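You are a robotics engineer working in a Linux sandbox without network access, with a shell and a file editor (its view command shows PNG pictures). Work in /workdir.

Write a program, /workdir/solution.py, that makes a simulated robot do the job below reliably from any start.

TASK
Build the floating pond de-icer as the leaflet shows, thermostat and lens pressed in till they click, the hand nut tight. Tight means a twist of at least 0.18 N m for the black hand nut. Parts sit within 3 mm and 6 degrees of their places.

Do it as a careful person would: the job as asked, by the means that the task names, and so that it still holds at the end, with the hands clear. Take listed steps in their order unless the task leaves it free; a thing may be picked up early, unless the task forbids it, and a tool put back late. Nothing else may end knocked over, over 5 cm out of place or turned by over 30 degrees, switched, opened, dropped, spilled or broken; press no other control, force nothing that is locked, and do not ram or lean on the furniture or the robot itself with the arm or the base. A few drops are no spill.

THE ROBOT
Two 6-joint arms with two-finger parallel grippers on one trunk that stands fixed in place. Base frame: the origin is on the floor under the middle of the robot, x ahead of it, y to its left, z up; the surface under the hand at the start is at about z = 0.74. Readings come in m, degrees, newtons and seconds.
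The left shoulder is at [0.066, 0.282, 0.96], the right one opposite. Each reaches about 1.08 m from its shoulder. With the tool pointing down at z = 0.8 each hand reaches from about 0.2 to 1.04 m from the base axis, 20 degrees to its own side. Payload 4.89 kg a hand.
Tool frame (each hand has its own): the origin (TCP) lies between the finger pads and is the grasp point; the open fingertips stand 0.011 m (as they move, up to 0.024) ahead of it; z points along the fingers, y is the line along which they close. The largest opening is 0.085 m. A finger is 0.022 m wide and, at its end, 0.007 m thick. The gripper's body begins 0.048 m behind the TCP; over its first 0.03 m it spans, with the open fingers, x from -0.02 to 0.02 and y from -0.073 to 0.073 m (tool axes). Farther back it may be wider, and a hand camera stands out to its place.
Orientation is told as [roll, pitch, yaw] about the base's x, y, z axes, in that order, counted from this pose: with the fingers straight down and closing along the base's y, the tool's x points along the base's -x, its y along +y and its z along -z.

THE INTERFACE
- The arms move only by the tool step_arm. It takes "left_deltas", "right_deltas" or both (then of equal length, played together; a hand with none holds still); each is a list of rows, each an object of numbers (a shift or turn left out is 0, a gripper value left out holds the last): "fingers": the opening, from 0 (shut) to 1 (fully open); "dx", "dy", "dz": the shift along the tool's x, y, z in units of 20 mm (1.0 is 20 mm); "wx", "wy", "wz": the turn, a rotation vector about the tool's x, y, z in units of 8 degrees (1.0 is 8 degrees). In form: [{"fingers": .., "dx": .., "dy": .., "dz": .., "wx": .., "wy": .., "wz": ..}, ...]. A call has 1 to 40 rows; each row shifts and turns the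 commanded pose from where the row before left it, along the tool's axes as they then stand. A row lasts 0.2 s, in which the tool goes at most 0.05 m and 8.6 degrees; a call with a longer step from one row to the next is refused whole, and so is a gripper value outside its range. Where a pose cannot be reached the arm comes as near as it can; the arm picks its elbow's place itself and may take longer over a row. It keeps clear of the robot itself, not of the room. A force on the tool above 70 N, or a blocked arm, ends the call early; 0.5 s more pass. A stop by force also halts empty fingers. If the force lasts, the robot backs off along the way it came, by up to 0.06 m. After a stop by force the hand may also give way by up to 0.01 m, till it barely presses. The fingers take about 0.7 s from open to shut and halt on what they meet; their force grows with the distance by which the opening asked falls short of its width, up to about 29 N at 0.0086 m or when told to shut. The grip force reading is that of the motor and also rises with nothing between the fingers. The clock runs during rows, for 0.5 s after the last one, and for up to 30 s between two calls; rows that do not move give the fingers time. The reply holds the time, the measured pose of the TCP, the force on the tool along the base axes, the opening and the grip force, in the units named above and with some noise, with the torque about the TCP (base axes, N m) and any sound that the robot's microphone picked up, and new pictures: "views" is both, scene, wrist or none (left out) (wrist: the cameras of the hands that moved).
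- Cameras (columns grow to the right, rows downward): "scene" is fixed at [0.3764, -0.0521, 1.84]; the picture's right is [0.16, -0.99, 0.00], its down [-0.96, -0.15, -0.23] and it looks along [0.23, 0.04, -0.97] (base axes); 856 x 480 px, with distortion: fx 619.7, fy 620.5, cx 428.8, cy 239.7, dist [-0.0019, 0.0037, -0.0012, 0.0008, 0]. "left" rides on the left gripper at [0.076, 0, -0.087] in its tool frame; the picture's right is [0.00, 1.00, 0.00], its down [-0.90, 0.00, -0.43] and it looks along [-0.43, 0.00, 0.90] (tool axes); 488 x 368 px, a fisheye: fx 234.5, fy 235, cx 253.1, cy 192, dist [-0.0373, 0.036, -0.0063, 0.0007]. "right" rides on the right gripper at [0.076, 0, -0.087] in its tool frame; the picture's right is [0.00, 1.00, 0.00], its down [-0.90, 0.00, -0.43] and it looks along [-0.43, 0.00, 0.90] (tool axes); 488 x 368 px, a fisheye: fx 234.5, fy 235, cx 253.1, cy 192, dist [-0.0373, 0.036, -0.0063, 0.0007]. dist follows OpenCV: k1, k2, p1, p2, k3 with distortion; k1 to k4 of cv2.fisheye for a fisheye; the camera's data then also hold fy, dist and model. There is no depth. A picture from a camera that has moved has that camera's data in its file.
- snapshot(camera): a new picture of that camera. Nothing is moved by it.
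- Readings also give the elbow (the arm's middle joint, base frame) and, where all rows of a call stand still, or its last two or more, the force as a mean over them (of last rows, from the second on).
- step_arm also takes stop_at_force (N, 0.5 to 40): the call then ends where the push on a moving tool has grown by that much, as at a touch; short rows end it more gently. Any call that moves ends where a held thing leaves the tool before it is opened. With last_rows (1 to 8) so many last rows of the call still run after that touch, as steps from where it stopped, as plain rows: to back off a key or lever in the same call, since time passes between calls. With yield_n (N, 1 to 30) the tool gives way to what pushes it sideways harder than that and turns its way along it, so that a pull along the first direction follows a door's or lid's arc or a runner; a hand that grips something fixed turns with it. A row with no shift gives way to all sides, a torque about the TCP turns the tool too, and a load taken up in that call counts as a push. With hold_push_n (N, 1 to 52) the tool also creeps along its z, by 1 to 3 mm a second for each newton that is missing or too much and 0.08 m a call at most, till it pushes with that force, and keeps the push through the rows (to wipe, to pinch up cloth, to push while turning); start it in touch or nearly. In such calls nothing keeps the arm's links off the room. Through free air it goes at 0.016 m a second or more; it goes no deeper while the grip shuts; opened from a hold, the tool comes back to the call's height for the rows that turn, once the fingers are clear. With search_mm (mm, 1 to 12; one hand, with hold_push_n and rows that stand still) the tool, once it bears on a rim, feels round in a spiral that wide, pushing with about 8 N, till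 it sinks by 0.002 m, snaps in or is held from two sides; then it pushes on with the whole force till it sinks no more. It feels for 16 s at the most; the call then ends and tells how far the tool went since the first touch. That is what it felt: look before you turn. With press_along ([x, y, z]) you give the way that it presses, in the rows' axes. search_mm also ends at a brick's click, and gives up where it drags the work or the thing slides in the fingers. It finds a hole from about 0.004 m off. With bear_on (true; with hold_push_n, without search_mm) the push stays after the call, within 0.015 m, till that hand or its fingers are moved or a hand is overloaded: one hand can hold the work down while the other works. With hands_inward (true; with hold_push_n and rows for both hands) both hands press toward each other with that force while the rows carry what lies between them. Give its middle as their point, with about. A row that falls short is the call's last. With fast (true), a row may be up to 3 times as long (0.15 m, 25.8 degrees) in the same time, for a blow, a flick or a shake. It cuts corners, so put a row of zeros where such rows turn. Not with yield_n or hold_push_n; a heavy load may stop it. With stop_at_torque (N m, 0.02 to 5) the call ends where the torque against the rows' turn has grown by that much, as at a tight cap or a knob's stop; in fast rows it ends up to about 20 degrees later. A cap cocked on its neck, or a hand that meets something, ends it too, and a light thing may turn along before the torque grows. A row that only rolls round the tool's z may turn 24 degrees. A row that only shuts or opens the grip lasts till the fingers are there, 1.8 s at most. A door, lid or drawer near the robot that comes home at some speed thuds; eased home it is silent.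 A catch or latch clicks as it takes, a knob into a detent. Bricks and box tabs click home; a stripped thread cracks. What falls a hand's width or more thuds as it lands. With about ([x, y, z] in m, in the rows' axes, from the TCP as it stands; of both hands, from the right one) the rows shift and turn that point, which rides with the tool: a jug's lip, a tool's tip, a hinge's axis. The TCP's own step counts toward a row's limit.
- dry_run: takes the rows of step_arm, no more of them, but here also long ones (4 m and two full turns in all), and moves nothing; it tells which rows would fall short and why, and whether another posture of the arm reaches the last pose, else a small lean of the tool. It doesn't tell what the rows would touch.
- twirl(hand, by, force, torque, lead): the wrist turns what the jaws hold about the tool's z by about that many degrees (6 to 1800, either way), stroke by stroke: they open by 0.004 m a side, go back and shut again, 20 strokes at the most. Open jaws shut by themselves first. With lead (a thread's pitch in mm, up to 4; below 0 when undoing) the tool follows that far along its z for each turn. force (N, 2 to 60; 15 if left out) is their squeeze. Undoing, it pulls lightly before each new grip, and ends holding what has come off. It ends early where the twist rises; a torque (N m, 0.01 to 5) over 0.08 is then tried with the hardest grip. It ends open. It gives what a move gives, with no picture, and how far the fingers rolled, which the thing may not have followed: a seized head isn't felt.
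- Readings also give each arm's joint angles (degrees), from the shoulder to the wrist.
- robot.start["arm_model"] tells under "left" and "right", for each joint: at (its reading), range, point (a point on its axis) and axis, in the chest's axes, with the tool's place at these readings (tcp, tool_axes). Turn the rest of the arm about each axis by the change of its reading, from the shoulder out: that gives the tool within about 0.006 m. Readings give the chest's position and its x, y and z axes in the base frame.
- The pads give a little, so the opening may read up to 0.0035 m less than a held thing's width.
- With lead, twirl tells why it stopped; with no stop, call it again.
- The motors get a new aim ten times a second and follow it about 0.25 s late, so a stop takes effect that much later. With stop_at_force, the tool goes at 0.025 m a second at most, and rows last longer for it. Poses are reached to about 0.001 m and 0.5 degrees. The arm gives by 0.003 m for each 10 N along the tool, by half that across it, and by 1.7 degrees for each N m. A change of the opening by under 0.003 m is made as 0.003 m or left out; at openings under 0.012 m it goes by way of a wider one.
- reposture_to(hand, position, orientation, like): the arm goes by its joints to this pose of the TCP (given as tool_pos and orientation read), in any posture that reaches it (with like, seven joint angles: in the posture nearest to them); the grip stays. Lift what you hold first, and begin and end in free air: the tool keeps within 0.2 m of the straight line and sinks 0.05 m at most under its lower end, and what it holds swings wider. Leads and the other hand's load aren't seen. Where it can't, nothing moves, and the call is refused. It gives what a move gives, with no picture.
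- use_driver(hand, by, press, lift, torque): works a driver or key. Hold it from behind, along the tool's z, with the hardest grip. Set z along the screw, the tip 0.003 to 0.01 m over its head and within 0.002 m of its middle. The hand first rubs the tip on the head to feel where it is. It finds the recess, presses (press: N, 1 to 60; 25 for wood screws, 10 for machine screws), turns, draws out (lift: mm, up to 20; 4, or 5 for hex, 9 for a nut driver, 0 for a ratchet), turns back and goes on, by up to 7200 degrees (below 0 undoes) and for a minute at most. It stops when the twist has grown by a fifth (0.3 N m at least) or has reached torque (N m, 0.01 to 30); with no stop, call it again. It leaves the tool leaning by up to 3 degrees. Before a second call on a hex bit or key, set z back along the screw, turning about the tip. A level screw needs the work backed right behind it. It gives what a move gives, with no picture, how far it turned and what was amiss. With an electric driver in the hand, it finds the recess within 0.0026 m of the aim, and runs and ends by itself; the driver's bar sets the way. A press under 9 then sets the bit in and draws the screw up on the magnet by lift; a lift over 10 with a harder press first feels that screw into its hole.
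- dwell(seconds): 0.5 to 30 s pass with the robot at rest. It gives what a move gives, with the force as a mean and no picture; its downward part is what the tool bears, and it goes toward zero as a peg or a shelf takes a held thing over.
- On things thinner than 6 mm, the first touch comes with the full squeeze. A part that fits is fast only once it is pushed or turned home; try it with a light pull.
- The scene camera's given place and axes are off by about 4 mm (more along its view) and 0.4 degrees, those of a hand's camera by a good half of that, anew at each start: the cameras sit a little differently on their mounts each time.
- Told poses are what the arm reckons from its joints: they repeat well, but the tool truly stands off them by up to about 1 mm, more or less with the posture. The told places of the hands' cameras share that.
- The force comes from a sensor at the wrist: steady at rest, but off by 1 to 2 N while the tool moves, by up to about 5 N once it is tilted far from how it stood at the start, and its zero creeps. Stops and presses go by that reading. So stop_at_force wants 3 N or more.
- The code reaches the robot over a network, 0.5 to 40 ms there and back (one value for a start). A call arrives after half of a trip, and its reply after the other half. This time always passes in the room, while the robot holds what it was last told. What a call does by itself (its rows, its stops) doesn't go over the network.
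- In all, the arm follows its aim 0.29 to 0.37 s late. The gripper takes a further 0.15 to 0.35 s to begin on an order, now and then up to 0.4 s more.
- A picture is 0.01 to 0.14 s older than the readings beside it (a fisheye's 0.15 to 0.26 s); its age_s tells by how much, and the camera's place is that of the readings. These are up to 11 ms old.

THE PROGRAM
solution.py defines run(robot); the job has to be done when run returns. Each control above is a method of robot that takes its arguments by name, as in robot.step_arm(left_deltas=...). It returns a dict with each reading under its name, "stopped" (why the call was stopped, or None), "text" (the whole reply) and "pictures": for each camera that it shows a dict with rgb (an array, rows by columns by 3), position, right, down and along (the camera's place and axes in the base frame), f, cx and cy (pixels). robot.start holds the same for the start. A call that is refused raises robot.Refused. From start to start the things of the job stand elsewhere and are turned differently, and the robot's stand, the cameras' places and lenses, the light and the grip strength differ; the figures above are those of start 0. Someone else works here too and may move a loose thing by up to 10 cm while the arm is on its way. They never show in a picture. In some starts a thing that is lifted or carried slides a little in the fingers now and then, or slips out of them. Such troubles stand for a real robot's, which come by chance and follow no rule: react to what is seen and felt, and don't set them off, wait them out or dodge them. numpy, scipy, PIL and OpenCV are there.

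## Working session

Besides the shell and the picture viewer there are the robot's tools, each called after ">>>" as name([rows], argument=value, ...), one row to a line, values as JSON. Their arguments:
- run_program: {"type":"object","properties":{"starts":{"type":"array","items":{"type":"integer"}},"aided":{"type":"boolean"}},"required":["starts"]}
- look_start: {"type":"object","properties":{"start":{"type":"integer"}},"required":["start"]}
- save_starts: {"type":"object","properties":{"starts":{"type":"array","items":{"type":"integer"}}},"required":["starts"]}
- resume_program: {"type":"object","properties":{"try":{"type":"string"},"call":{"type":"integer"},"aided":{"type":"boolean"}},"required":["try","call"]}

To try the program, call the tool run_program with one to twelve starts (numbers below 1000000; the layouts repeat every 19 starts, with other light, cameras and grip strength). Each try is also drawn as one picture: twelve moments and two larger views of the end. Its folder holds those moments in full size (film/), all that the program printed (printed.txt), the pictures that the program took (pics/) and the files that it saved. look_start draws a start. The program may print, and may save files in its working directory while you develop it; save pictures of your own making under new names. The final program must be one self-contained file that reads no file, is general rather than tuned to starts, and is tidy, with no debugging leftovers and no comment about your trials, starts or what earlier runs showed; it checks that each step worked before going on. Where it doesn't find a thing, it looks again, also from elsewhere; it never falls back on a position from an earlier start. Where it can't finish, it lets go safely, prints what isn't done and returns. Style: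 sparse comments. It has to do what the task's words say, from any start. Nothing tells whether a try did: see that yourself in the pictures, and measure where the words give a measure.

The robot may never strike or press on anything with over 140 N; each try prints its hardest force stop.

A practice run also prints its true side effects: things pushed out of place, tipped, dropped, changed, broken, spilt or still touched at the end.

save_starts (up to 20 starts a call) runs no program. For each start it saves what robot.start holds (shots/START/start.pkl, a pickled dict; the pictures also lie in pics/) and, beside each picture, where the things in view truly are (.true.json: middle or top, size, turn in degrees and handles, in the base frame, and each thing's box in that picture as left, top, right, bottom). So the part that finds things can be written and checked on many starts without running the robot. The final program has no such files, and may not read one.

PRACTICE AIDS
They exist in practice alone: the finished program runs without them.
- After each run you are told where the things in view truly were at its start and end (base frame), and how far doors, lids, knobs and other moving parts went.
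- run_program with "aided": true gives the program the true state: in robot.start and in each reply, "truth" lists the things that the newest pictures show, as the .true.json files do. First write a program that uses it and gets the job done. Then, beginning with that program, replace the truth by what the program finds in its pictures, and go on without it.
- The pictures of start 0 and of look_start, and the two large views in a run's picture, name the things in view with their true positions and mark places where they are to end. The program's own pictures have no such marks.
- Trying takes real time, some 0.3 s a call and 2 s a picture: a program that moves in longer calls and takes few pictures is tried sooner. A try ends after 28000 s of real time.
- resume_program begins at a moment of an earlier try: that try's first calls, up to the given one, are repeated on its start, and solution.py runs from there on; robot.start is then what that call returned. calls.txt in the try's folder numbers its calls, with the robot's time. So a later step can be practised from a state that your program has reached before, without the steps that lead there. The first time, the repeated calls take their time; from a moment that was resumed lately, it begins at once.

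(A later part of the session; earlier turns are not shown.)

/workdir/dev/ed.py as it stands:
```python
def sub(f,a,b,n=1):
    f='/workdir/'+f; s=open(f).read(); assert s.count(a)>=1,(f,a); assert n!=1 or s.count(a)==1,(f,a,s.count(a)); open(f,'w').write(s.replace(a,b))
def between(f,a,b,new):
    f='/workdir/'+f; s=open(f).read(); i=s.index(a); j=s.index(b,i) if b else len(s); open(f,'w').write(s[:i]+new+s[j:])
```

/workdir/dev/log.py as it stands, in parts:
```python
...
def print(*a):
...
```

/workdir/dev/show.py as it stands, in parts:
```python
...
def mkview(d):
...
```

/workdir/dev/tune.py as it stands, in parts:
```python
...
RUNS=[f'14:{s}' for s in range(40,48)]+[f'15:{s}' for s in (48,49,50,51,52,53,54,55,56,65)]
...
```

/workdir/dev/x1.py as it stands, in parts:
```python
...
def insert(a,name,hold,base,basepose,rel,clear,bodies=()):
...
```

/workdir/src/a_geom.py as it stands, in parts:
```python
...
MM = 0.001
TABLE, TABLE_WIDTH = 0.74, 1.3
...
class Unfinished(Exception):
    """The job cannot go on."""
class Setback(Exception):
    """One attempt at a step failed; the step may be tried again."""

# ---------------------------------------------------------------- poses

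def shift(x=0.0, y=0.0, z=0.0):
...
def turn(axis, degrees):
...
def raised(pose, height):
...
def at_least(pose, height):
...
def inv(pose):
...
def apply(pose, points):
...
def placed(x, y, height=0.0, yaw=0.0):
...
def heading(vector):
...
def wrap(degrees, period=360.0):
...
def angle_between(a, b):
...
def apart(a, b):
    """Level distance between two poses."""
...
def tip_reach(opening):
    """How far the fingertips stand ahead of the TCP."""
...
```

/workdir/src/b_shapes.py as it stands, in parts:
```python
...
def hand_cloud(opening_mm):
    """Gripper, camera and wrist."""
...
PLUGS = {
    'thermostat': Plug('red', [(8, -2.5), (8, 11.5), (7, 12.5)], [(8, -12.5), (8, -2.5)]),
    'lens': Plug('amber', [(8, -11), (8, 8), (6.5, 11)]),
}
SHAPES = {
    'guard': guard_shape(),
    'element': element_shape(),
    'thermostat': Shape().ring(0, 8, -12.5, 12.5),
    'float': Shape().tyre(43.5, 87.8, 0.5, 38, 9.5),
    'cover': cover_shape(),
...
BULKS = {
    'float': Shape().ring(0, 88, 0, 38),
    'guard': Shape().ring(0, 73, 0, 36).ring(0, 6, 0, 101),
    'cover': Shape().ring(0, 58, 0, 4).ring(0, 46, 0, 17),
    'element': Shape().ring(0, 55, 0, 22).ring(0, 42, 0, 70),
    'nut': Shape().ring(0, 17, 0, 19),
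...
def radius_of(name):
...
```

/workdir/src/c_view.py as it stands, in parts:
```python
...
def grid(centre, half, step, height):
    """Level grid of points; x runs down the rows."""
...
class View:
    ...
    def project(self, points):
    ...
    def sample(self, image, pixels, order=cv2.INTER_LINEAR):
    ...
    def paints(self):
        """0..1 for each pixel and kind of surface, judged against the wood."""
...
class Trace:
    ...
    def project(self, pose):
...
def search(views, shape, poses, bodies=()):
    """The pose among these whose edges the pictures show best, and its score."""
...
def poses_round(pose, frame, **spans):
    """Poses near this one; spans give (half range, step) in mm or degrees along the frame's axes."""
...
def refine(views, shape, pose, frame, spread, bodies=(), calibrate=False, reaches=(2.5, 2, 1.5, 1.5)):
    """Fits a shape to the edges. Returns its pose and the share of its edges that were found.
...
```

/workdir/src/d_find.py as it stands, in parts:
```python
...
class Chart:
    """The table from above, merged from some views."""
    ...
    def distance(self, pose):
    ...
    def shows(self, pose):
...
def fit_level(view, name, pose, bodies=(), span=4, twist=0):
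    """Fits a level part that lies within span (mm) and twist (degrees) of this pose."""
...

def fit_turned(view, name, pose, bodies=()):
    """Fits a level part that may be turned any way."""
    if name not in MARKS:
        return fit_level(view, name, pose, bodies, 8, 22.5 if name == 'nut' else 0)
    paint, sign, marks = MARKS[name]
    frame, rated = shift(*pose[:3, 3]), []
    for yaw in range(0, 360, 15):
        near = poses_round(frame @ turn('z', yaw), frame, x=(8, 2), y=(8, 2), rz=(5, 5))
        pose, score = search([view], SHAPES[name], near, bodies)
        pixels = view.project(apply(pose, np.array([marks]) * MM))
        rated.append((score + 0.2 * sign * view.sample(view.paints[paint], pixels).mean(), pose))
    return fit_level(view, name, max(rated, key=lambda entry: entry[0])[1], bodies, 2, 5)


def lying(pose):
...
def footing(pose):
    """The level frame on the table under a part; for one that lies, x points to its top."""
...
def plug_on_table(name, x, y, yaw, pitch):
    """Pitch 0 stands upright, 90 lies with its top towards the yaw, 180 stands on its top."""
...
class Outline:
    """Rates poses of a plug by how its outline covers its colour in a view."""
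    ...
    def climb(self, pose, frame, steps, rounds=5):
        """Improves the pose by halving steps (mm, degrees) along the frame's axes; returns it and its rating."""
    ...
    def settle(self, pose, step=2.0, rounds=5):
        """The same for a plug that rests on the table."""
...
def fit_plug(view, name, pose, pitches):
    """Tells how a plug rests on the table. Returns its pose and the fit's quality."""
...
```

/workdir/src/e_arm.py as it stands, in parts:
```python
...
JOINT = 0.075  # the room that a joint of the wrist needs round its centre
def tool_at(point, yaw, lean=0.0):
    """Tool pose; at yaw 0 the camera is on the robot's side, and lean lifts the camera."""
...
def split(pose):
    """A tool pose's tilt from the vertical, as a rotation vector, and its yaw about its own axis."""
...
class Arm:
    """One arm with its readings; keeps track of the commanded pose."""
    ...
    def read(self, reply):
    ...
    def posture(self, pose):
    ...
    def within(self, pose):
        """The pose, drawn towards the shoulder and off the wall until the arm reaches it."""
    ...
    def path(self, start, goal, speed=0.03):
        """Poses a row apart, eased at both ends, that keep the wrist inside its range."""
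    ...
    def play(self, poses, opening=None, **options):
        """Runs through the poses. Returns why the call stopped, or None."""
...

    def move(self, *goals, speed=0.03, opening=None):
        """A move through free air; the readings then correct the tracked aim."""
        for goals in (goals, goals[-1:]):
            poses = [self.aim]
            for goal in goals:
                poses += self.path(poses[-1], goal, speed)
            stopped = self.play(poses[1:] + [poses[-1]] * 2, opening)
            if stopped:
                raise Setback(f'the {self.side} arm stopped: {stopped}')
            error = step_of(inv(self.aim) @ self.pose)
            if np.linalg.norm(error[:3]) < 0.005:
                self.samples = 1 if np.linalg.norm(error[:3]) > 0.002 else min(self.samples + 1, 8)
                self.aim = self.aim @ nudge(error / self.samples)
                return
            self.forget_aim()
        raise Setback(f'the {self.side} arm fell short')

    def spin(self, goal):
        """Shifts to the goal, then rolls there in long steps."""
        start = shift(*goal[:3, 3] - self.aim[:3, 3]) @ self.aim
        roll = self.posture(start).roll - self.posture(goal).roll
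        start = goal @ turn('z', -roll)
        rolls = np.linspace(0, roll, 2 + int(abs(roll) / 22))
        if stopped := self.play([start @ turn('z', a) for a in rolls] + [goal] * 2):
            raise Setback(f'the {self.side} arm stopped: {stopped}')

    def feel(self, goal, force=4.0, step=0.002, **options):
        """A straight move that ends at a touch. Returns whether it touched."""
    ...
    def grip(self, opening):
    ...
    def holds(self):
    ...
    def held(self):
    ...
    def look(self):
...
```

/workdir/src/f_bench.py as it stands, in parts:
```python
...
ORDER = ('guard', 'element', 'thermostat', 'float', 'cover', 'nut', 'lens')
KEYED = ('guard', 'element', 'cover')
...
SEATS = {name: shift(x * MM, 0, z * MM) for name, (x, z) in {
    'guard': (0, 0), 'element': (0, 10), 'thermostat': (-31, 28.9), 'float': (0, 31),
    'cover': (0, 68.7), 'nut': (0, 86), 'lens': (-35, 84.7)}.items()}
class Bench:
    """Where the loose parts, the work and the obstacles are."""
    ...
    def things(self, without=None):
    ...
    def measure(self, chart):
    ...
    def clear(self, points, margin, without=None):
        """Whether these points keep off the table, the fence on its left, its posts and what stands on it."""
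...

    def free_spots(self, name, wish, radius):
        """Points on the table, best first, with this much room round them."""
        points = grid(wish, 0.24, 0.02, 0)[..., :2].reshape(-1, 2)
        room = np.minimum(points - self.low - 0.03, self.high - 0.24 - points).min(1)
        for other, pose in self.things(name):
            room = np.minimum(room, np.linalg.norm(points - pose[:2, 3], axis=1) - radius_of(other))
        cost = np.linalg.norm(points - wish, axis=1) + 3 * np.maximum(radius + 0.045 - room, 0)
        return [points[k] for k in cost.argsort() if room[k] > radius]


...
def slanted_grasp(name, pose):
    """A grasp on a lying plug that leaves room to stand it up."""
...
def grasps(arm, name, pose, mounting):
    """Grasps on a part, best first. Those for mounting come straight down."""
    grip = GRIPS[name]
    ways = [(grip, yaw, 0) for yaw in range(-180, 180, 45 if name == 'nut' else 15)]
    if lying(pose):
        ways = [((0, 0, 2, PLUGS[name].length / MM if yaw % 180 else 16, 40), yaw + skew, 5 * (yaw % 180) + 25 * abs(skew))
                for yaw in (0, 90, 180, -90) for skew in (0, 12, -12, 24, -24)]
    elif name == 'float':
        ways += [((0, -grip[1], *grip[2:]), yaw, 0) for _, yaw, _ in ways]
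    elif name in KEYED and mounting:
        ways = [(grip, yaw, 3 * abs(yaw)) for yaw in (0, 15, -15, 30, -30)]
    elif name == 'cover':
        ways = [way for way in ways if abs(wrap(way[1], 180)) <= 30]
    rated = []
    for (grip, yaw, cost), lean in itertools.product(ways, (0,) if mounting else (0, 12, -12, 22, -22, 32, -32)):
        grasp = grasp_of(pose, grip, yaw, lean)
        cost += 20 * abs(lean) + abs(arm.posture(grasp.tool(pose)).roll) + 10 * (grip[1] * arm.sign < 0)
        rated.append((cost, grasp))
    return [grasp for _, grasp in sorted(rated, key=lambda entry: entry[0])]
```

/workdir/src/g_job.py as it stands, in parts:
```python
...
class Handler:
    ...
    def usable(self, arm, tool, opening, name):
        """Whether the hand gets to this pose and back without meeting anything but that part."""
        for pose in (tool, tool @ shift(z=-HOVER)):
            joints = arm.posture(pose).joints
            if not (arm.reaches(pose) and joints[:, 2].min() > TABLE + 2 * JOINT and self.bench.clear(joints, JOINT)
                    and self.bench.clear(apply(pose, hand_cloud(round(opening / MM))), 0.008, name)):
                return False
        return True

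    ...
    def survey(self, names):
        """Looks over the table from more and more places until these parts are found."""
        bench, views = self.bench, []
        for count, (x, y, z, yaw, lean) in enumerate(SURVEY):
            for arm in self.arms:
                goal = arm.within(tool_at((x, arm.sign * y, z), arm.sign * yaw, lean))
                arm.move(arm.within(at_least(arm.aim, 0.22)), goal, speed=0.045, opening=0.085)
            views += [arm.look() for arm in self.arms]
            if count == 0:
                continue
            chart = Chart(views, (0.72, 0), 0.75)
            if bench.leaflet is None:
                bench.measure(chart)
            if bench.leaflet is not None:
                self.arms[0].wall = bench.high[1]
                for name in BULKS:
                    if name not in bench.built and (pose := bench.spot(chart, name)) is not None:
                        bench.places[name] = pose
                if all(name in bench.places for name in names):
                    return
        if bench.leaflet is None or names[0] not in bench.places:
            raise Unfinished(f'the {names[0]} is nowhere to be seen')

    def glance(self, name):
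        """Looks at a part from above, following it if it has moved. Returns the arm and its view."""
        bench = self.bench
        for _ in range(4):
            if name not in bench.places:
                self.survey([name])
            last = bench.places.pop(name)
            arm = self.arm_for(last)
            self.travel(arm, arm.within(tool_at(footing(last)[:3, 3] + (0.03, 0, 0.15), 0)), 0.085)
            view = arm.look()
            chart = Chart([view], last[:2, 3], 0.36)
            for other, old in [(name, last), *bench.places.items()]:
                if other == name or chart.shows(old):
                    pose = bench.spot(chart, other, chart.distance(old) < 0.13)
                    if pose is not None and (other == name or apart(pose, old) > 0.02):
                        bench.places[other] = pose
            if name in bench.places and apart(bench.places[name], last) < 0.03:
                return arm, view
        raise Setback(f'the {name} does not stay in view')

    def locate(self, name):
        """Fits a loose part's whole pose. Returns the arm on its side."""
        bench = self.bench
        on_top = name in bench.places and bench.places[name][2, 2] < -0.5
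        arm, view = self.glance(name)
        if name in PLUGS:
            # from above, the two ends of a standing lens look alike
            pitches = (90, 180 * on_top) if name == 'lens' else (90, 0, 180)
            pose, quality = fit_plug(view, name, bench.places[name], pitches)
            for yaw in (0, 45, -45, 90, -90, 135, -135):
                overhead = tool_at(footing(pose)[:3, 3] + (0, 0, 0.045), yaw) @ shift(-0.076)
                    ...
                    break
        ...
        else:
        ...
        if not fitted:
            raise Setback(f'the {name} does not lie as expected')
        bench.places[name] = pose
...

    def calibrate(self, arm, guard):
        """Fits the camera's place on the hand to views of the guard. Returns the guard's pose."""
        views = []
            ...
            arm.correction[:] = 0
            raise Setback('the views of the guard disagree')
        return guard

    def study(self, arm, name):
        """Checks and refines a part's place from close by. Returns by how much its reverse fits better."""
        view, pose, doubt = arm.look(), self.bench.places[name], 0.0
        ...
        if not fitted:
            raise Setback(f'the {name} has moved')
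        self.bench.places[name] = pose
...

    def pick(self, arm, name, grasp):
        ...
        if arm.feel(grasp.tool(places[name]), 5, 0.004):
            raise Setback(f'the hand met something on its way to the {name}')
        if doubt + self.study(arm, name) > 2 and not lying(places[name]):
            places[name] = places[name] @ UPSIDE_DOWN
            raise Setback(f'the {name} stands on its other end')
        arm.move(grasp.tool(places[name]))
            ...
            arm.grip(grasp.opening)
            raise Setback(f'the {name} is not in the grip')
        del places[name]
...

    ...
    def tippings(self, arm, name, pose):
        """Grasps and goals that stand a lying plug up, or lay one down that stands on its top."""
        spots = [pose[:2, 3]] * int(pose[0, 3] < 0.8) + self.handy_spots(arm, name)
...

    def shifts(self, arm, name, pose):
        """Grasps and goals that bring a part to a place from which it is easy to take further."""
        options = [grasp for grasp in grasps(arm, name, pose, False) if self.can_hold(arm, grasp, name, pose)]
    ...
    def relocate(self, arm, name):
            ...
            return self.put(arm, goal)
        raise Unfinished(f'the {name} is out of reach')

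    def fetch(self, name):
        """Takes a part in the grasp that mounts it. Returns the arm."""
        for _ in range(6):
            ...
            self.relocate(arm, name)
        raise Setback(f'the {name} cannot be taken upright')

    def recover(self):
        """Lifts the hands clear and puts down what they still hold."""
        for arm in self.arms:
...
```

```bash
cd /workdir && rm src/g_job.py && cat > src/g_handler.py <<'E'
# ---------------------------------------------------------------- handling parts

HOVER = 0.042
SAG = 0.025  # how far a part may slide down in the fingers
MATCH = 0.35
SURVEY = ((0.50, 0.25, 1.06, 0, 5), (0.76, 0.25, 1.08, 0, -10), (0.62, 0.30, 1.06, -70, 5), (0.58, 0.16, 1.0, 40, 0))


class Handler:
    """Finds, picks, carries and puts down the loose parts."""

    def __init__(self, robot):
        self.arms = [Arm(robot, 'left'), Arm(robot, 'right')]
        self.bench = Bench()

    def other(self, arm):
        return self.arms[arm is self.arms[0]]

    def arm_for(self, pose):
        return self.arms[int(pose[1, 3] < 0)]

    def park(self, arm):
        home = arm.within(tool_at((0.40, arm.sign * 0.36, 0.98), 0))
        if apart(arm.aim, home) > 0.01:
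            arm.move(arm.within(at_least(arm.aim, 0.2)), home, speed=0.04)

    def travel(self, arm, goal, opening=None):
        """Goes to the goal by the lowest straight way that is clear."""
        self.park(self.other(arm))
        hand = hand_cloud(round(max(arm.opening, opening or 0) / MM))
        load = apply(arm.grasp.hold, BULKS[arm.load].cloud()) if arm.load else hand[:0]
        for height in np.arange(0.04 if arm.load else 0.13, 0.3, 0.01):
            ends = [arm.within(at_least(pose, height)) for pose in (arm.aim, goal)]
            sweep = np.vstack([apply(raised(pose, -drop), cloud) for pose in [ends[0], *arm.path(*ends)]
                               for cloud, drop in ((hand, 0.008), (load, SAG))])
            if self.bench.clear(sweep, 0.012):
                break
        arm.move(*ends, goal, opening=opening)

    def carry(self, arm, goal):
        """Carries the held part to just above the goal, over bare table where it can."""
        tool = raised(arm.grasp.tool(goal), SAG + 0.01)
        via = self.bench.detour(arm.load, arm.held()[:2, 3], goal[:2, 3])
        if via is not None:
            way = arm.path(arm.aim, tool)
            midway = way[len(way) // 2]
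            self.travel(arm, arm.within(shift(*via - (midway @ arm.grasp.hold)[:2, 3], 0.01) @ midway))
        self.travel(arm, tool)

    def usable(self, arm, tool, opening, name):
        """Whether the hand gets to this pose and back without meeting anything but that part."""
        for pose in (tool, tool @ shift(z=-HOVER)):
            joints = arm.posture(pose).joints
            if not (arm.reaches(pose) and joints[:, 2].min() > TABLE + 2 * JOINT and self.bench.clear(joints, JOINT)
                    and self.bench.clear(apply(pose, hand_cloud(round(opening / MM))), 0.008, name)):
                return False
        return True

    def can_hold(self, arm, grasp, name, pose):
        return self.usable(arm, grasp.tool(pose), grasp.opening, name)

    def survey(self, names):
        """Looks over the table from more and more places until these parts are found."""
        bench, views = self.bench, []
        for count, (x, y, z, yaw, lean) in enumerate(SURVEY):
            for arm in self.arms:
                goal = arm.within(tool_at((x, arm.sign * y, z), arm.sign * yaw, lean))
                arm.move(arm.within(at_least(arm.aim, 0.22)), goal, speed=0.045, opening=0.085)
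            views += [arm.look() for arm in self.arms]
            if count == 0:
                continue
            chart = Chart(views, (0.72, 0), 0.75)
            if bench.leaflet is None:
                bench.measure(chart)
            if bench.leaflet is not None:
                self.arms[0].wall = bench.high[1]
                for name in BULKS:
                    if name not in bench.built and (pose := bench.spot(chart, name)) is not None:
                        bench.places[name] = pose
                if all(name in bench.places for name in names):
                    return
        if bench.leaflet is None or names[0] not in bench.places:
            raise Unfinished(f'the {names[0]} is nowhere to be seen')

    def glance(self, name):
        """Looks at a part from above, following it if it has moved. Returns the arm and its view."""
        bench = self.bench
        for _ in range(4):
            if name not in bench.places:
                self.survey([name])
            last = bench.places[name]
            arm = self.arm_for(last)
            self.travel(arm, arm.within(tool_at(placed(*last[:2, 3])[:3, 3] + (0.03, 0, 0.15), 0)), 0.085)
            view = arm.look()
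            chart = Chart([view], last[:2, 3], 0.36)
            del bench.places[name]
            for other, old in [(name, last), *bench.places.items()]:
                if other == name or chart.shows(old):
                    pose = bench.spot(chart, other, chart.distance(old) < 0.13)
                    if pose is not None and (other == name or apart(pose, old) > 0.02):
                        bench.places[other] = pose
            if name in bench.places and apart(bench.places[name], last) < 0.03:
                return arm, view
        raise Setback(f'the {name} does not stay in view')

    def locate(self, name):
        """Fits a loose part's whole pose. Returns the arm on its side."""
        bench = self.bench
        on_top = name in bench.places and bench.places[name][2, 2] < -0.5
        arm, view = self.glance(name)
        if name in PLUGS:
            # from above, the two ends of a standing lens look alike
            pitches = (90, 180 * on_top) if name == 'lens' else (90, 0, 180)
            pose, quality = fit_plug(view, name, bench.places[name], pitches)
            for yaw in (0, 45, -45, 90, -90, 135, -135):
                overhead = tool_at(footing(pose)[:3, 3] + (0, 0, 0.045), yaw) @ shift(-0.076)
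                if self.usable(arm, overhead, 0.085, name):
                    self.travel(arm, overhead)
                    pose, quality = fit_plug(arm.look(), name, pose, pitches)
                    break
            fitted = quality > 0.7
        else:
            pose, match = fit_turned(view, name, bench.places[name], bench.bodies(name))
            fitted = match > MATCH or not arm.calibrated
        if not fitted:
            raise Setback(f'the {name} does not lie as expected')
        bench.places[name] = pose
        return arm

    def calibrate(self, arm, guard):
        """Fits the camera's place on the hand to views of the guard. Returns the guard's pose."""
        views = []
        for x, y, z, yaw in ((0, 0, 0.13, 0), (0.04, 0.03, 0.16, -70), (0.04, -0.03, 0.16, 70), (0.07, 0, 0.2, 0)):
            goal = arm.within(tool_at(guard[:3, 3] + (x, y, z), yaw))
            if views:
                arm.move(goal)
            else:
                self.travel(arm, goal, 0.085)
            views.append(arm.look())
        guard, _ = fit_level(views[0], 'guard', guard, span=8, twist=5)
        guard, match = refine(views, SHAPES['guard'], guard, footing(guard), [9, 9, 0, 0, 0, 9], calibrate=True,
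                              reaches=(7, 6, 5, 4, 3, 2.5, 2, 1.5, 1.5, 1.5))
        arm.calibrated = match > 0.42
        if not arm.calibrated:
            arm.correction[:] = 0
            raise Setback('the views of the guard disagree')
        return guard

    def study(self, arm, name):
        """Checks and refines a part's place from close by. Returns by how much its reverse fits better."""
        view, pose, doubt = arm.look(), self.bench.places[name], 0.0
        if name in PLUGS:
            outline = Outline(view, name, pose, with_metal=True)
            pose, rating = outline.settle(pose)
            doubt = outline.settle(pose @ UPSIDE_DOWN, 1)[1] - rating
            fitted = rating > 0.6 * outline.full
        else:
            pose, match = fit_level(view, name, pose, self.bench.bodies(name), 4, 5 * (name != 'float'))
            fitted = match > (0.25 if name == 'float' else MATCH)
        if not fitted:
            raise Setback(f'the {name} has moved')
        self.bench.places[name] = pose
        return doubt

    def pick(self, arm, name, grasp):
        places = self.bench.places
        self.travel(arm, grasp.tool(places[name]) @ shift(z=-HOVER), grasp.opening)
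        doubt = self.study(arm, name)
        arm.move(grasp.tool(places[name]) @ shift(z=-HOVER))
        if arm.feel(grasp.tool(places[name]), 5, 0.004):
            raise Setback(f'the hand met something on its way to the {name}')
        if doubt + self.study(arm, name) > 2 and not lying(places[name]):
            places[name] = places[name] @ UPSIDE_DOWN
            raise Setback(f'the {name} stands on its other end')
        arm.move(grasp.tool(places[name]))
        arm.grip(0)
        hold = inv(arm.pose) @ places[name]
        hold[1, 3] = grasp.hold[1, 3]  # the fingers centre what they close on
        arm.load, arm.grasp = name, grasp._replace(hold=hold)
        if not arm.holds():
            arm.grip(grasp.opening)
            raise Setback(f'the {name} is not in the grip')
        del places[name]
        arm.move(raised(arm.aim, 0.02), speed=0.01)

    def put(self, arm, goal):
        self.carry(arm, goal)
        arm.feel(raised(arm.grasp.tool(goal), -0.004), 3.5, 0.002)
        self.bench.places[arm.load], arm.load = goal, None
        arm.grip(arm.grasp.opening)
        arm.move(arm.aim @ shift(z=-HOVER), speed=0.01)

    def handy_spots(self, arm, name):
        if name == 'guard':
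            return self.bench.free_spots(name, (0.56, 0), 0.1)[:12]
        spots = self.bench.free_spots(name, (0.5, arm.sign * 0.25), radius_of(name) + 0.025)
        return [spot for spot in spots if spot[1] * arm.sign > 0.05][:24]

    def mounting_grasp(self, arm, name, pose):
        for grasp in grasps(arm, name, pose, True):
            if self.can_hold(arm, grasp, name, pose) and (
                    name not in KEYED or self.bench.work is None or arm.reaches(grasp.tool(self.bench.seat(name)))):
                return grasp
        return None

    def tippings(self, arm, name, pose):
        """Grasps and goals that stand a lying plug up, or lay one down that stands on its top."""
        spots = [pose[:2, 3]] * int(pose[0, 3] < 0.8) + self.handy_spots(arm, name)
        for yaw in [heading(pose[:3, 2])] if lying(pose) else range(-135, 136, 45):
            flip = np.eye(4) if lying(pose) else inv(plug_on_table(name, *pose[:2, 3], yaw, 0)) @ pose
            grasp = slanted_grasp(name, plug_on_table(name, 0, 0, 0, 90))
            grasp = grasp._replace(hold=grasp.hold @ flip)
            if self.can_hold(arm, grasp, name, pose):
                for spot, change in itertools.product(spots, (0, 45, -45)):
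                    goal = plug_on_table(name, *spot, yaw + change, 0 if lying(pose) else 90) @ flip
                    if self.can_hold(arm, grasp, name, goal) and (lying(goal) or self.mounting_grasp(arm, name, goal)):
                        yield grasp, goal

    def shifts(self, arm, name, pose):
        """Grasps and goals that bring a part to a place from which it is easy to take further."""
        options = [grasp for grasp in grasps(arm, name, pose, False) if self.can_hold(arm, grasp, name, pose)]
        for spot in self.handy_spots(arm, name):
            if lying(pose):
                goals = [plug_on_table(name, *spot, arm.sign * yaw, 90) for yaw in (45, 90, 0, -45, -90)]
                goals = (goal for goal in goals if any(self.tippings(arm, name, goal)))
            else:
                goals = [placed(*spot) @ inv(footing(pose)) @ pose]
                goals = (goal for goal in goals if self.mounting_grasp(arm, name, goal))
            for goal in goals:
                yield from ((grasp, goal) for grasp in options if self.can_hold(arm, grasp, name, goal))

    def relocate(self, arm, name):
        pose = self.bench.places[name]
        tippings = self.tippings(arm, name, pose) if name in PLUGS and pose[2, 2] < 0.5 else ()
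        for grasp, goal in itertools.chain(tippings, self.shifts(arm, name, pose)):
            self.pick(arm, name, grasp)
            return self.put(arm, goal)
        raise Unfinished(f'the {name} is out of reach')

    def fetch(self, name):
        """Takes a part in the grasp that mounts it. Returns the arm."""
        for _ in range(6):
            arm = self.locate(name)
            pose = self.bench.places[name]
            if pose[2, 2] > 0.5 and (grasp := self.mounting_grasp(arm, name, pose)):
                self.pick(arm, name, grasp)
                return arm
            self.relocate(arm, name)
        raise Setback(f'the {name} cannot be taken upright')

    def on_table(self, arm, spots):
        """The first pose at one of these spots in which the held part can be set down, or None."""
        pose = arm.held()
        rise = 0 if arm.load not in PLUGS else 8 * MM if lying(pose) else PLUGS[arm.load].length / 2
        goals = (shift(*np.r_[spot, TABLE + rise] - pose[:3, 3]) @ pose for spot in spots)
        return next((goal for goal in goals if self.can_hold(arm, arm.grasp, arm.load, goal)), None)

    def recover(self):
        """Lifts the hands clear and puts down what they still hold."""
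        bench = self.bench
        for arm in self.arms:
            if arm.holds():
                if bench.built and apart(arm.held(), bench.work) < 0.1:
                    arm.move(raised(arm.aim, max(0.0, TABLE + 0.135 - arm.held()[2, 3])), speed=0.01)
                spots = bench.free_spots(arm.load, arm.held()[:2, 3], radius_of(arm.load) + 0.025)
                goal = self.on_table(arm, self.handy_spots(arm, arm.load) + spots)
                if goal is None:
                    raise Unfinished(f'there is no room for the {arm.load}')
                self.put(arm, goal)
            elif arm.load:
                bench.places[arm.load], arm.load = placed(*arm.held()[:2, 3]), None
            if arm.aim[2, 3] < TABLE + 0.155:
                arm.move(arm.within(at_least(arm.aim, 0.16)), speed=0.015)


E
cat > src/h_job.py <<'E'
# ---------------------------------------------------------------- the job

# the part that a part is aimed at, and the heights over its seat (mm) at which the aim is checked
STATIONS = {
    'element': ('guard', (97, 14)), 'thermostat': ('element', (16,)), 'float': ('element', ()),
    'cover': ('element', (38, 16)), 'nut': ('cover', (20,)), 'lens': ('cover', (12,)),
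}
# how high over its seat (mm) a part stops when it has found its way in, and how much higher it may read
ENTRIES = {'element': (0, 4.5), 'thermostat': (0, 8), 'float': (0, 8), 'cover': (0, 4.5), 'nut': (7.5, 4), 'lens': (0, 4.5)}
HOPS = [(0, 0)] * 2 + [(r * math.cos(a), r * math.sin(a)) for r, count in ((1.0, 4), (2.0, 8))
                       for a in np.arange(count) * 2 * np.pi / count]
WORK_TOP = 0.105
NUT_PITCH, NUT_TWIST = 1.25 * MM, 0.28


class Job(Handler):
    def __init__(self, robot):
        super().__init__(robot)
        self.refused, self.hand = robot.Refused, self.arms[1]
        self.undone, self.knocks = list(ORDER), 0

    def build(self):
        self.attempt(self.survey, ORDER)
        self.attempt(self.set_out)
        for name in ORDER:
            self.attempt(self.install, name)
            self.undone.remove(name)

    def attempt(self, step, *arguments):
        for count in range(16):
            try:
                if count:
                    self.recover()
                return step(*arguments)
            except (Setback, self.refused) as setback:
                print(f'Trying again: {setback}.')
                if isinstance(setback, Blocked):
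                    self.knocks += 1
                    self.arms[0].wall -= 0.02
                    if self.knocks > 2:
                        raise Unfinished('the arms keep meeting something') from setback
        raise Unfinished('a step keeps failing')

    def leave(self):
        """Puts down what is still held and takes the hands away."""
        for _ in range(3):
            try:
                self.recover()
                for arm in self.arms:
                    self.park(arm)
                return
            except (Setback, Unfinished, self.refused) as trouble:
                print(f'Clearing away: {trouble}.')

    def install(self, name):
        if name == 'guard':
            return self.settle_in()
        if name not in self.bench.built:
            self.mount(name)
        if name in PLUGS:
            self.click(name)
        elif name == 'float':
            self.centre_float()
        elif name == 'nut':
            self.fasten()

    def set_out(self):
        """Puts the guard where both hands work on it with ease."""
        arm = self.locate('guard')
        if not arm.calibrated:
            self.bench.places['guard'] = self.calibrate(arm, self.bench.places['guard'])
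        self.relocate(arm, 'guard')

    def settle_in(self):
        bench = self.bench
        self.locate('guard')
        for arm in self.arms:
            if not arm.calibrated:
                bench.places['guard'] = self.calibrate(arm, bench.places['guard'])
        bench.work = bench.places.pop('guard')
        bench.built.append('guard')

    # ------------------------------------------------------------ seeing the work and the held part

    def fit_work(self, arm, view, part, fit, **options):
        """Fits a mounted part in this view and updates the work's pose. Returns whether it fitted."""
        bench = self.bench
        bodies = bench.bodies(part) + ([(SHAPES[arm.load], arm.held())] if arm.load else [])
        pose, match = fit(view, part, bench.seat(part), bodies, **options)
        if match > MATCH:
            bench.work = pose @ inv(SEATS[part])
        return match > MATCH

    def facing(self, arm, point):
        """The tool at this point, pointing down and in line with the work."""
        tool = tool_at(point, heading(self.bench.work[:3, 0]))
        return tool if abs(arm.posture(tool).roll) < 150 else tool @ turn('z', 180)

    def find_work(self, arm, part):
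        """Looks at the work from above, following it if it has moved. Returns the view."""
        bench = self.bench
        for _ in range(3):
            if not arm.load:
                goal = self.facing(arm, bench.work[:3, 3] + (0, 0, 0.16)) @ shift(-0.05)
            elif radius_of(arm.load) < 0.03:
                goal = self.over_seat(arm)
            else:
                goal = self.over_seat(arm) @ shift(-0.075, 1.7 * arm.grasp.hold[1, 3] * (arm.load == 'float'))
            self.travel(arm, arm.within(goal), None if arm.load else 0.06)
            view = arm.look()
            if arm.load:
                self.fit_hold(arm, view)
            if self.fit_work(arm, view, part, fit_turned, favour=0.04):
                return view
            rim = 'float' if 'float' in bench.built else 'guard'
            pose, _ = search([view], SHAPES[rim], poses_round(bench.seat(rim), bench.work, x=(111, 3), y=(111, 3)))
            bench.work = pose @ inv(SEATS[rim])
        raise Setback('the work is not where it was')

    def fit_hold(self, arm, view):
        """Refines how the part sits in the fingers; one that has slid far has to be gripped anew."""
        name, pose = arm.load, arm.held()
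        frame = arm.pose @ shift(z=tip_reach(arm.opening) - 6 * MM)
        if name in PLUGS:
            outline = Outline(view, name, pose)
            pose, rating = outline.climb(pose, frame, [1, 0.5, 0, 0, 0, 0])
            firm = rating > 0.75 * outline.full and apart(pose, frame) < 3.5 * MM
        else:
            shape, free = SHAPES[name], name != 'float'
            pose, _ = search([view], shape, poses_round(pose, frame, x=(3, 1), y=(free, 1), rz=(17.5 * free, 2.5)))
            pose, _ = refine([view], shape, pose, frame, [2, free, 0, 0, 0, 3 * free])
            loose, match = refine([view], shape, pose, frame, [3, 1, 5, 2, 3, 3 * free], reaches=(5, 4, 3, 2, 1.5))
            firm = match > 0.42 and pose[2, 3] - loose[2, 3] < 4.5 * MM and angle_between(loose[:3, 2], pose[:3, 2]) < 5
        if not firm:
            raise Setback(f'the {name} has slid in the fingers')
        arm.grasp = arm.grasp._replace(hold=inv(arm.pose) @ pose)

    # ------------------------------------------------------------ putting a part on

    def aim_at_seat(self, arm, offset=(0, 0)):
        """The tool pose that seats the held part."""
        seat = self.bench.seat(arm.load) @ shift(*np.multiply(offset, MM))
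        if arm.load not in KEYED:
            seat = seat @ turn('z', split(self.facing(arm, seat[:3, 3]))[1] - split(arm.grasp.tool(seat))[1])
        return arm.grasp.tool(seat)

    def over_seat(self, arm):
        """The same, but so high that the part passes over the work even if it slides."""
        bottom = SEATS[arm.load][2, 3] + SHAPES[arm.load].cloud()[:, 2].min()
        return raised(self.aim_at_seat(arm), WORK_TOP + (SAG if arm.load in ('element', 'float') else 0.012) - bottom)

    def gap(self, arm):
        """How high the held part stands over its seat."""
        if not arm.holds():
            raise Setback(f'the {arm.load} has left the fingers')
        return arm.held()[2, 3] - self.bench.seat(arm.load)[2, 3]

    def bring(self, arm):
        """Carries the held part low to the side of the work, and checks the grip before it goes over it."""
        work, radius = self.bench.work[:2, 3], radius_of(arm.load)
        way = arm.held()[:2, 3] - work
        wish = work + way / np.linalg.norm(way) * (radius_of('float') + radius + 0.05)
        pose = self.aim_at_seat(arm) @ arm.grasp.hold
        if (goal := self.on_table(arm, self.bench.free_spots(arm.load, wish, radius + 0.02)[:30], pose)) is not None:
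            self.carry(arm, goal)
            self.fit_hold(arm, arm.look())

    def lower(self, arm, end, slack, beyond):
        """Feels the held part down to a height over its seat (mm), aiming anew and aside where it catches."""
        for offset in HOPS:
            view = arm.look()
            self.fit_hold(arm, view)
            if arm.load not in ('float', 'cover'):
                self.fit_work(arm, view, STATIONS[arm.load][0], fit_level, span=2, twist=2.5)
            goal = self.aim_at_seat(arm, offset)
            arm.move(raised(goal, self.gap(arm)), speed=0.01)
            arm.feel(raised(goal, (end - beyond) * MM), 4.5, 0.001 if arm.load in PLUGS and beyond else 0.002)
            if self.gap(arm) < (end + slack) * MM:
                return
            arm.move(raised(arm.aim, 0.004), speed=0.01)
        raise Setback(f'the {arm.load} does not go down')

    def mount(self, name):
        arm = self.hand = self.fetch(name)
        part, heights = STATIONS[name]
        self.bring(arm)
        self.find_work(arm, part)
        arm.move(self.over_seat(arm), speed=0.02)
        arm.heard = ''
        for height in heights:
            self.lower(arm, height, 2.5, 0)
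        self.lower(arm, *ENTRIES[name], 6)
        if name in PLUGS:
            for force in (10, 15):
                if self.gap(arm) > 3 * MM:
                    arm.feel(raised(arm.aim, -0.016), force, 0.001)
        self.release(arm)

    def release(self, arm):
        self.bench.built.append(arm.load)
        arm.grip(arm.grasp.width + (0.008 if arm.load == 'float' else 0.014))
        arm.load = None
        arm.move(at_least(arm.aim, 0.16), speed=0.015)

    def astray(self, name):
        """Takes a part that is not at its seat for a loose one again."""
        self.bench.built.remove(name)
        self.bench.places[name] = placed(*self.bench.seat(name)[:2, 3])
        return Setback(f'the {name} is not at its seat')

    # ------------------------------------------------------------ making it fast

    def centre_float(self):
        """Measures how the float lies on the guard and shifts it till it is centred."""
        arm, bench = self.hand, self.bench
        for _ in range(4):
            view = self.find_work(arm, 'element')
            seat = bench.seat('float')
            pose, match = fit_level(view, 'float', seat, bench.bodies('float'), 8)
            if match < MATCH:
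                raise self.astray('float')
            if apart(pose, seat) < 1.8 * MM:
                return
            error = pose[:3, 3] - seat[:3, 3]
            tool = self.facing(arm, pose[:3, 3]) @ shift(0, -arm.grasp.hold[1, 3], -arm.grasp.hold[2, 3])
            arm.move(at_least(tool, 0.16), opening=0.056)
            if arm.feel(tool, 5, 0.004):
                raise Setback('the hand met something on its way to the float')
            arm.grip(0)
            tool = shift(*-error) @ arm.aim
            arm.move(raised(arm.aim, 0.004), raised(tool, 0.004), speed=0.005)
            arm.feel(raised(tool, -0.01), 4.5)
            arm.grip(0.053)
            arm.move(at_least(arm.aim, 0.16), speed=0.015)
        raise Setback('the float does not stay centred')

    def touch(self, arm, point):
        """Brings the shut fingertips down on a point. Returns the tool's pose for that point."""
        goal = self.facing(arm, point + (0, 0, tip_reach(0)))
        arm.move(at_least(goal, 0.16), opening=0)
        arm.move(raised(goal, 0.014), speed=0.015)
        arm.feel(raised(goal, -0.008), 5, 0.001)
        return goal

    def click(self, name):
        """Presses a plug home with the shut fingertips."""
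        arm, bench = self.hand, self.bench
        view = self.find_work(arm, STATIONS[name][0])
        if not stands_in(view, name, bench.seat(name)):
            raise self.astray(name)
        goal = self.touch(arm, raised(bench.seat(name), PLUGS[name].length / 2)[:3, 3])
        for force in (18, 28, 40):
            arm.feel(raised(arm.aim, -0.022), force, 0.001)
            if 'snap' in arm.heard:
                break
        else:
            arm.play([arm.aim] * 20, hold_push_n=50)
            arm.move(raised(goal, 0.014), speed=0.01)
            arm.feel(raised(goal, -0.008), 5, 0.001)
        gap = arm.pose[2, 3] - goal[2, 3]
        arm.move(at_least(goal, 0.16), speed=0.015)
        if abs(gap) > 2.5 * MM:
            raise Setback(f'the {name} is not home')

    def nut_rise(self, arm):
        """Feels how high the nut stands over the cover's hub."""
        self.find_work(arm, 'cover')
        goal = self.touch(arm, self.bench.work[:3, 3] + (0, 0, WORK_TOP))
        rise = arm.pose[2, 3] - goal[2, 3]
        arm.move(at_least(goal, 0.16), speed=0.015)
        if rise < -2.5 * MM:
            raise self.astray('nut')
        return rise

    def nut_tool(self, arm, rise, roll):
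        """The tool pose on the nut, with the wrist at this roll."""
        tool = tool_at(self.bench.seat('nut')[:3, 3] + (0, 0, rise + 30.5 * MM), 0)
        return tool @ turn('z', arm.posture(tool).roll - roll)

    def reach_nut(self, arm, rise, roll):
        arm.move(at_least(self.nut_tool(arm, rise, roll), 0.16), opening=0.044)
        if arm.feel(self.nut_tool(arm, rise, roll), 5, 0.003):
            raise Setback('the hand met something on its way to the nut')

    def stroke(self, arm, rise, roll, degrees, rate, torque):
        """One turn of the nut with the wrist. Returns whether the twist ended it."""
        arm.spin(self.nut_tool(arm, rise, roll))
        arm.grip(0)
        if abs(arm.opening - 0.033) > 0.004:
            arm.grip(0.05)
            raise Setback('the nut is not in the grip')
        pressed = raised(arm.aim, -2 * MM)
        arm.play([pressed])
        stopped = arm.play([pressed @ turn('z', a) for a in np.arange(rate, degrees + 0.1, rate)], stop_at_torque=torque)
        arm.grip(0.044)
        return bool(stopped) and 'torque' in stopped

    def run_down(self, arm, rise):
        self.reach_nut(arm, rise, 150)
        for left in np.arange(rise, -1.5 * MM, -NUT_PITCH * 300 / 360):
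            if self.stroke(arm, max(left, 0.0), 150, 300, 15, 0.1):
                break
        arm.move(at_least(arm.aim, 0.16), speed=0.015)

    def resting_pose(self, helper):
        """Shut fingertips on the float, leaning away from the nut."""
        rest = tool_at(self.bench.work[:3, 3] + (0, helper.sign * 0.07, 0.069), -helper.sign * 90, -45)
        return rest @ shift(-0.011, 0, -tip_reach(0))

    def tighten(self, arm):
        """One hand holds the work down by the float while the other turns the nut. Returns whether it is tight."""
        if not self.other(arm).reaches(self.resting_pose(self.other(arm))):
            arm = self.other(arm)
        self.find_work(arm, 'cover')
        helper = self.other(arm)
        rest = self.resting_pose(helper)
        helper.move(raised(rest, 0.1), raised(rest, 0.015), opening=0)
        if not helper.feel(raised(rest, -0.008), 4, 0.002):
            raise Setback('the float is not under the helping hand')
        helper.play([raised(helper.aim, -k * MM) for k in (2, 4, 6, 8)])
        self.reach_nut(arm, 0, 30)
        tight = any(self.stroke(arm, 0, 30, 60, 1.5, NUT_TWIST) for _ in range(8))
        arm.move(at_least(arm.aim, 0.16), speed=0.015)
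        helper.move(raised(rest, 0.1), speed=0.01)
        return tight

    def fasten(self):
        arm = self.hand
        if (rise := self.nut_rise(arm)) > 1 * MM:
            self.run_down(arm, rise)
        if not self.tighten(arm) or self.nut_rise(arm) > 2 * MM:
            raise Setback('the nut is not tight on the cover')


def run(robot):
    job = Job(robot)
    try:
        job.build()
    except Unfinished as trouble:
        print(f'Not done: {", ".join(job.undone)} ({trouble}).')
    job.leave()
E
python3 - <<'E'
exec(open('/workdir/dev/ed.py').read())
sub('src/a_geom.py','''# ---------------------------------------------------------------- poses''','''class Blocked(Setback):
    """An arm met something on a way that seemed free."""


# ---------------------------------------------------------------- poses''')
f='src/e_arm.py'
sub(f,'''            stopped = self.play(poses[1:] + [poses[-1]] * 2, opening)
            if stopped:
                raise Setback(f'the {self.side} arm stopped: {stopped}')
''','''            self.glide(poses[1:], opening)
''')
sub(f,'''        if stopped := self.play([start @ turn('z', a) for a in rolls] + [goal] * 2):
            raise Setback(f'the {self.side} arm stopped: {stopped}')
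''','''        self.glide([start @ turn('z', a) for a in rolls])
''')
sub(f,'''    def move(self, *goals''','''    def glide(self, poses, opening=None):
        """Runs through poses in which nothing should be met, and comes to rest."""
        stopped = self.play(poses + poses[-1:] * 2, opening)
        if stopped and 'left the tool' in stopped:
            raise Setback(f'the {self.load} has slipped out of the fingers')
        if stopped:
            raise Blocked(f'the {self.side} arm {stopped}')

    def move(self, *goals''')
f='src/f_bench.py'
between(f,"    def free_spots(","# ----",'''    def room(self, points, without):
        """How far points (x, y) are from the table's edges, the leaflet and the other things."""
        room = np.minimum(points - self.low - 0.03, self.high - (0.24, 0.05) - points).min(-1)
        for name, pose in self.things(without):
            room = np.minimum(room, np.linalg.norm(points - pose[:2, 3], axis=-1) - radius_of(name))
        return room

    def free_spots(self, name, wish, radius):
        """Points on the table, best first, with this much room round them."""
        points = grid(wish, 0.24, 0.02, 0)[..., :2].reshape(-1, 2)
        room = self.room(points, name)
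        cost = np.linalg.norm(points - wish, axis=1) + 3 * np.maximum(radius + 0.045 - room, 0)
        return [points[k] for k in cost.argsort() if room[k] > radius]

    def detour(self, name, start, goal):
        """The point by way of which a carried part passes over the least, or None if straight on is as good."""
        vias = grid((start + goal) / 2, 0.24, 0.02, 0)[..., :2].reshape(-1, 2)
        cost = 0
        for end in (start, goal):
            points = end + np.linspace(0, 1, 16)[:, None, None] * (vias - end)
            crowding = np.maximum(radius_of(name) + 0.025 - self.room(points, name), 0).mean(0)
            cost += np.linalg.norm(vias - end, axis=1) * (1 + 200 * crowding)
        return vias[cost.argmin()] if cost.min() < cost[len(cost) // 2] - 0.03 else None


''')
sub(f,"ways = [(grip, yaw, 3 * abs(yaw)) for yaw in (0, 15, -15, 30, -30)]","ways = [(grip, yaw + back, 3 * abs(yaw) + 4 * back) for yaw in (0, 15, -15, 30, -30) for back in (0, 180)]")
f='src/g_handler.py'
sub(f,'''    def on_table(self, arm, spots):
        """The first pose at one of these spots in which the held part can be set down, or None."""
        pose = arm.held()
''','''    def on_table(self, arm, spots, pose):
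        """The held part, turned as in this pose, at the first of these spots where it can be set down; or None."""
''')
sub(f,"self.handy_spots(arm, arm.load) + spots)","self.handy_spots(arm, arm.load) + spots, arm.held())")
f='src/d_find.py'
sub(f,'''def fit_turned(view, name, pose, bodies=()):
    """Fits a level part that may be turned any way."""''','''def fit_turned(view, name, pose, bodies=(), favour=0.0):
    """Fits a level part that may be turned any way; favour is the head start of the pose's own turn."""''')
between(f,"    frame, rated = shift","    return fit_level(view, name, max(",'''    frame, rated = shift(*pose[:3, 3]), []
    for yaw in range(0, 360, 15):
        near = poses_round(pose @ turn('z', yaw), frame, x=(8, 2), y=(8, 2), rz=(5, 5))
        best, score = search([view], SHAPES[name], near, bodies)
        pixels = view.project(apply(best, np.array([marks]) * MM))
        rated.append((score + 0.2 * sign * view.sample(view.paints[paint], pixels).mean() + favour * (yaw == 0), best))
''')
open('/workdir/src/d_find.py','a').write('''def stands_in(view, name, seat):
    """Whether a plug's colour shows where its top should be."""
    tops = [apply(seat, (x * MM, y * MM, PLUGS[name].length / 2)) for x in (-3, 0, 3) for y in (-3, 0, 3)]
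    return view.sample(view.paints[PLUGS[name].paint], view.project(np.array([tops]))).mean() > 0.6


''')
E
cat > dev/t_yaw.py <<'E'
import sys,collections; sys.path.insert(0,'/workdir/dev')
from show import *
from tune import RUNS
G=collections.defaultdict(list); rng=np.random.default_rng(0)
for run in RUNS[int(sys.argv[1])::2]:
    for i,l in enumerate(load(run)):
        d=l[1]; fits={n:p for n,p in l[2] if n in KEYED and n!=d['load']}
        for n,p in fits.items():
            if n=='guard' and d['load']=='float': n='element'; p=raised(p,.01)
            t=d['truth'].get(n)
            if not t or not d['corr'].any() or np.linalg.norm(p[:2,3]-t['centre'][:2])>.004: continue
            v=mkview(d); bodies=[(SHAPES[m],q) for m,q in d['things'] if m!=n]
            if d['load']: bodies.append((SHAPES[d['load']],d['riders'][0]@d['hold']))
            on=[m for m,q in d['things'] if apart(q,p)<.05 and m!=n]
            if not on and not d['load']: continue
            key=(n,'+'.join(m[:2] for m in on),d['load'] or '')
            P=placed(*p[:2,3],p[2,3]-TABLE,t['yaw']+90)
            q,m=fit_turned(v,n,P@turn('z',rng.uniform(0,360)),bodies)
            e=wrap(heading(q[:3,0])-heading(P[:3,0]))
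            G[key].append((abs(e),m,f'{run}/{i}'))
            for k in PLUGS:
                if k in [m for m,q in d['things'] if apart(q,p)<.05] and not d['load'] and STATIONS[k][0]==n:
                    W=q@inv(SEATS[n]); tops=[apply(W@SEATS[k],(x*MM,y*MM,PLUGS[k].length/2)) for x in (-3,0,3) for y in (-3,0,3)]
                    G[('top',k,'')].append((1-v.sample(v.paints[PLUGS[k].paint],v.project(np.array([tops]))).mean(),0,f'{run}/{i}'))
for k in sorted(G):
    g=sorted(G[k])[::-1]
    print(k,len(g),'min m %.2f'%min(x[1] for x in g),' '.join('%.1f(m%.2f) %s'%x for x in g[:4]))
E
sed -i 's/^RUNS=\[/RUNS=[/' dev/tune.py; python3 dev/t_yaw.py 0 > /tmp/y0 & python3 dev/t_yaw.py 1 > /tmp/y1; wait; cat /tmp/y0 /tmp/y1
```

```text
('cover', 'gu+el+th+fl', 'nut') 16 min m 0.64 0.8(m0.70) 14:46/52 0.6(m0.85) 14:44/52 0.6(m0.80) 14:40/54 0.6(m0.86) 14:44/53
('cover', 'gu+el+th+fl+nu', '') 16 min m 0.61 1.2(m0.65) 14:46/54 1.0(m0.61) 14:40/57 0.9(m0.83) 15:54/55 0.8(m0.67) 14:40/56
('cover', 'gu+el+th+fl+nu', 'lens') 14 min m 0.56 88.3(m0.69) 14:44/69 87.9(m0.64) 14:40/75 81.7(m0.66) 15:50/77 80.7(m0.64) 14:42/68
('cover', 'gu+el+th+fl+nu+le', '') 7 min m 0.51 0.9(m0.61) 14:40/76 0.8(m0.51) 15:54/71 0.4(m0.51) 15:52/93 0.4(m0.77) 15:48/69
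('element', 'gu', 'thermostat') 18 min m 0.24 122.4(m0.40) 14:40/35 67.8(m0.37) 15:56/61 53.6(m0.24) 15:52/35 17.9(m0.52) 15:48/35
('element', 'gu+th', '') 9 min m 0.61 0.6(m0.70) 14:40/36 0.5(m0.72) 15:54/37 0.4(m0.83) 14:42/36 0.3(m0.78) 14:44/36
('element', 'gu+th', 'float') 11 min m 0.53 0.8(m0.76) 14:46/41 0.7(m0.61) 15:54/41 0.6(m0.55) 15:56/67 0.5(m0.68) 15:50/40
('element', 'gu+th+fl', 'cover') 15 min m 0.64 1.7(m0.64) 15:56/78 1.6(m0.73) 15:56/88 1.4(m0.70) 15:56/94 0.8(m0.64) 15:56/101
('guard', '', 'element') 28 min m 0.45 48.8(m0.54) 15:50/21 34.1(m0.45) 15:56/34 14.5(m0.61) 15:56/32 14.0(m0.59) 14:46/19
('top', 'lens', '') 7 min m 0.00 1.0(m0.00) 15:48/69 0.0(m0.00) 15:54/71 0.0(m0.00) 15:52/93 0.0(m0.00) 15:50/78
('top', 'thermostat', '') 9 min m 0.00 0.0(m0.00) 15:56/62 0.0(m0.00) 15:54/37 0.0(m0.00) 15:52/36 0.0(m0.00) 15:50/36
('cover', 'gu+el+th+fl', 'nut') 18 min m 0.64 1.0(m0.66) 15:53/79 0.8(m0.69) 15:55/49 0.8(m0.81) 14:45/51 0.6(m0.64) 15:49/53
('cover', 'gu+el+th+fl+nu', '') 18 min m 0.59 0.9(m0.69) 14:45/54 0.6(m0.78) 15:55/51 0.6(m0.75) 15:65/50 0.5(m0.87) 14:41/53
('cover', 'gu+el+th+fl+nu', 'lens') 18 min m 0.54 95.5(m0.65) 15:65/64 93.3(m0.61) 14:45/68 93.0(m0.63) 14:47/71 90.1(m0.58) 15:55/70
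('cover', 'gu+el+th+fl+nu+le', '') 9 min m 0.46 1.0(m0.73) 15:53/96 0.8(m0.71) 14:45/69 0.7(m0.54) 14:43/70 0.7(m0.72) 15:51/72
('element', 'gu', 'thermostat') 18 min m 0.29 53.8(m0.29) 14:45/35 42.0(m0.47) 14:41/35 19.1(m0.55) 15:65/31 14.8(m0.60) 14:47/38
('element', 'gu+th', '') 9 min m 0.58 0.7(m0.81) 15:65/32 0.5(m0.66) 15:49/36 0.5(m0.77) 15:55/33 0.5(m0.83) 15:53/46
('element', 'gu+th', 'float') 11 min m 0.64 1.1(m0.67) 14:45/40 0.7(m0.75) 15:53/55 0.7(m0.74) 14:47/43 0.6(m0.77) 15:53/50
('element', 'gu+th+fl', 'cover') 9 min m 0.61 0.9(m0.74) 15:55/42 0.8(m0.61) 15:49/46 0.7(m0.66) 14:47/48 0.6(m0.74) 15:65/41
('guard', '', 'element') 28 min m 0.50 33.3(m0.50) 15:49/21 12.7(m0.59) 15:65/19 9.8(m0.63) 15:51/19 1.7(m0.56) 14:47/24
('top', 'lens', '') 9 min m 0.00 0.1(m0.00) 15:49/70 0.0(m0.00) 15:55/71 0.0(m0.00) 15:65/65 0.0(m0.00) 15:53/96
('top', 'thermostat', '') 9 min m 0.00 0.0(m0.00) 15:65/32 0.0(m0.00) 15:55/33 0.0(m0.00) 15:53/46 0.0(m0.00) 15:51/36
```

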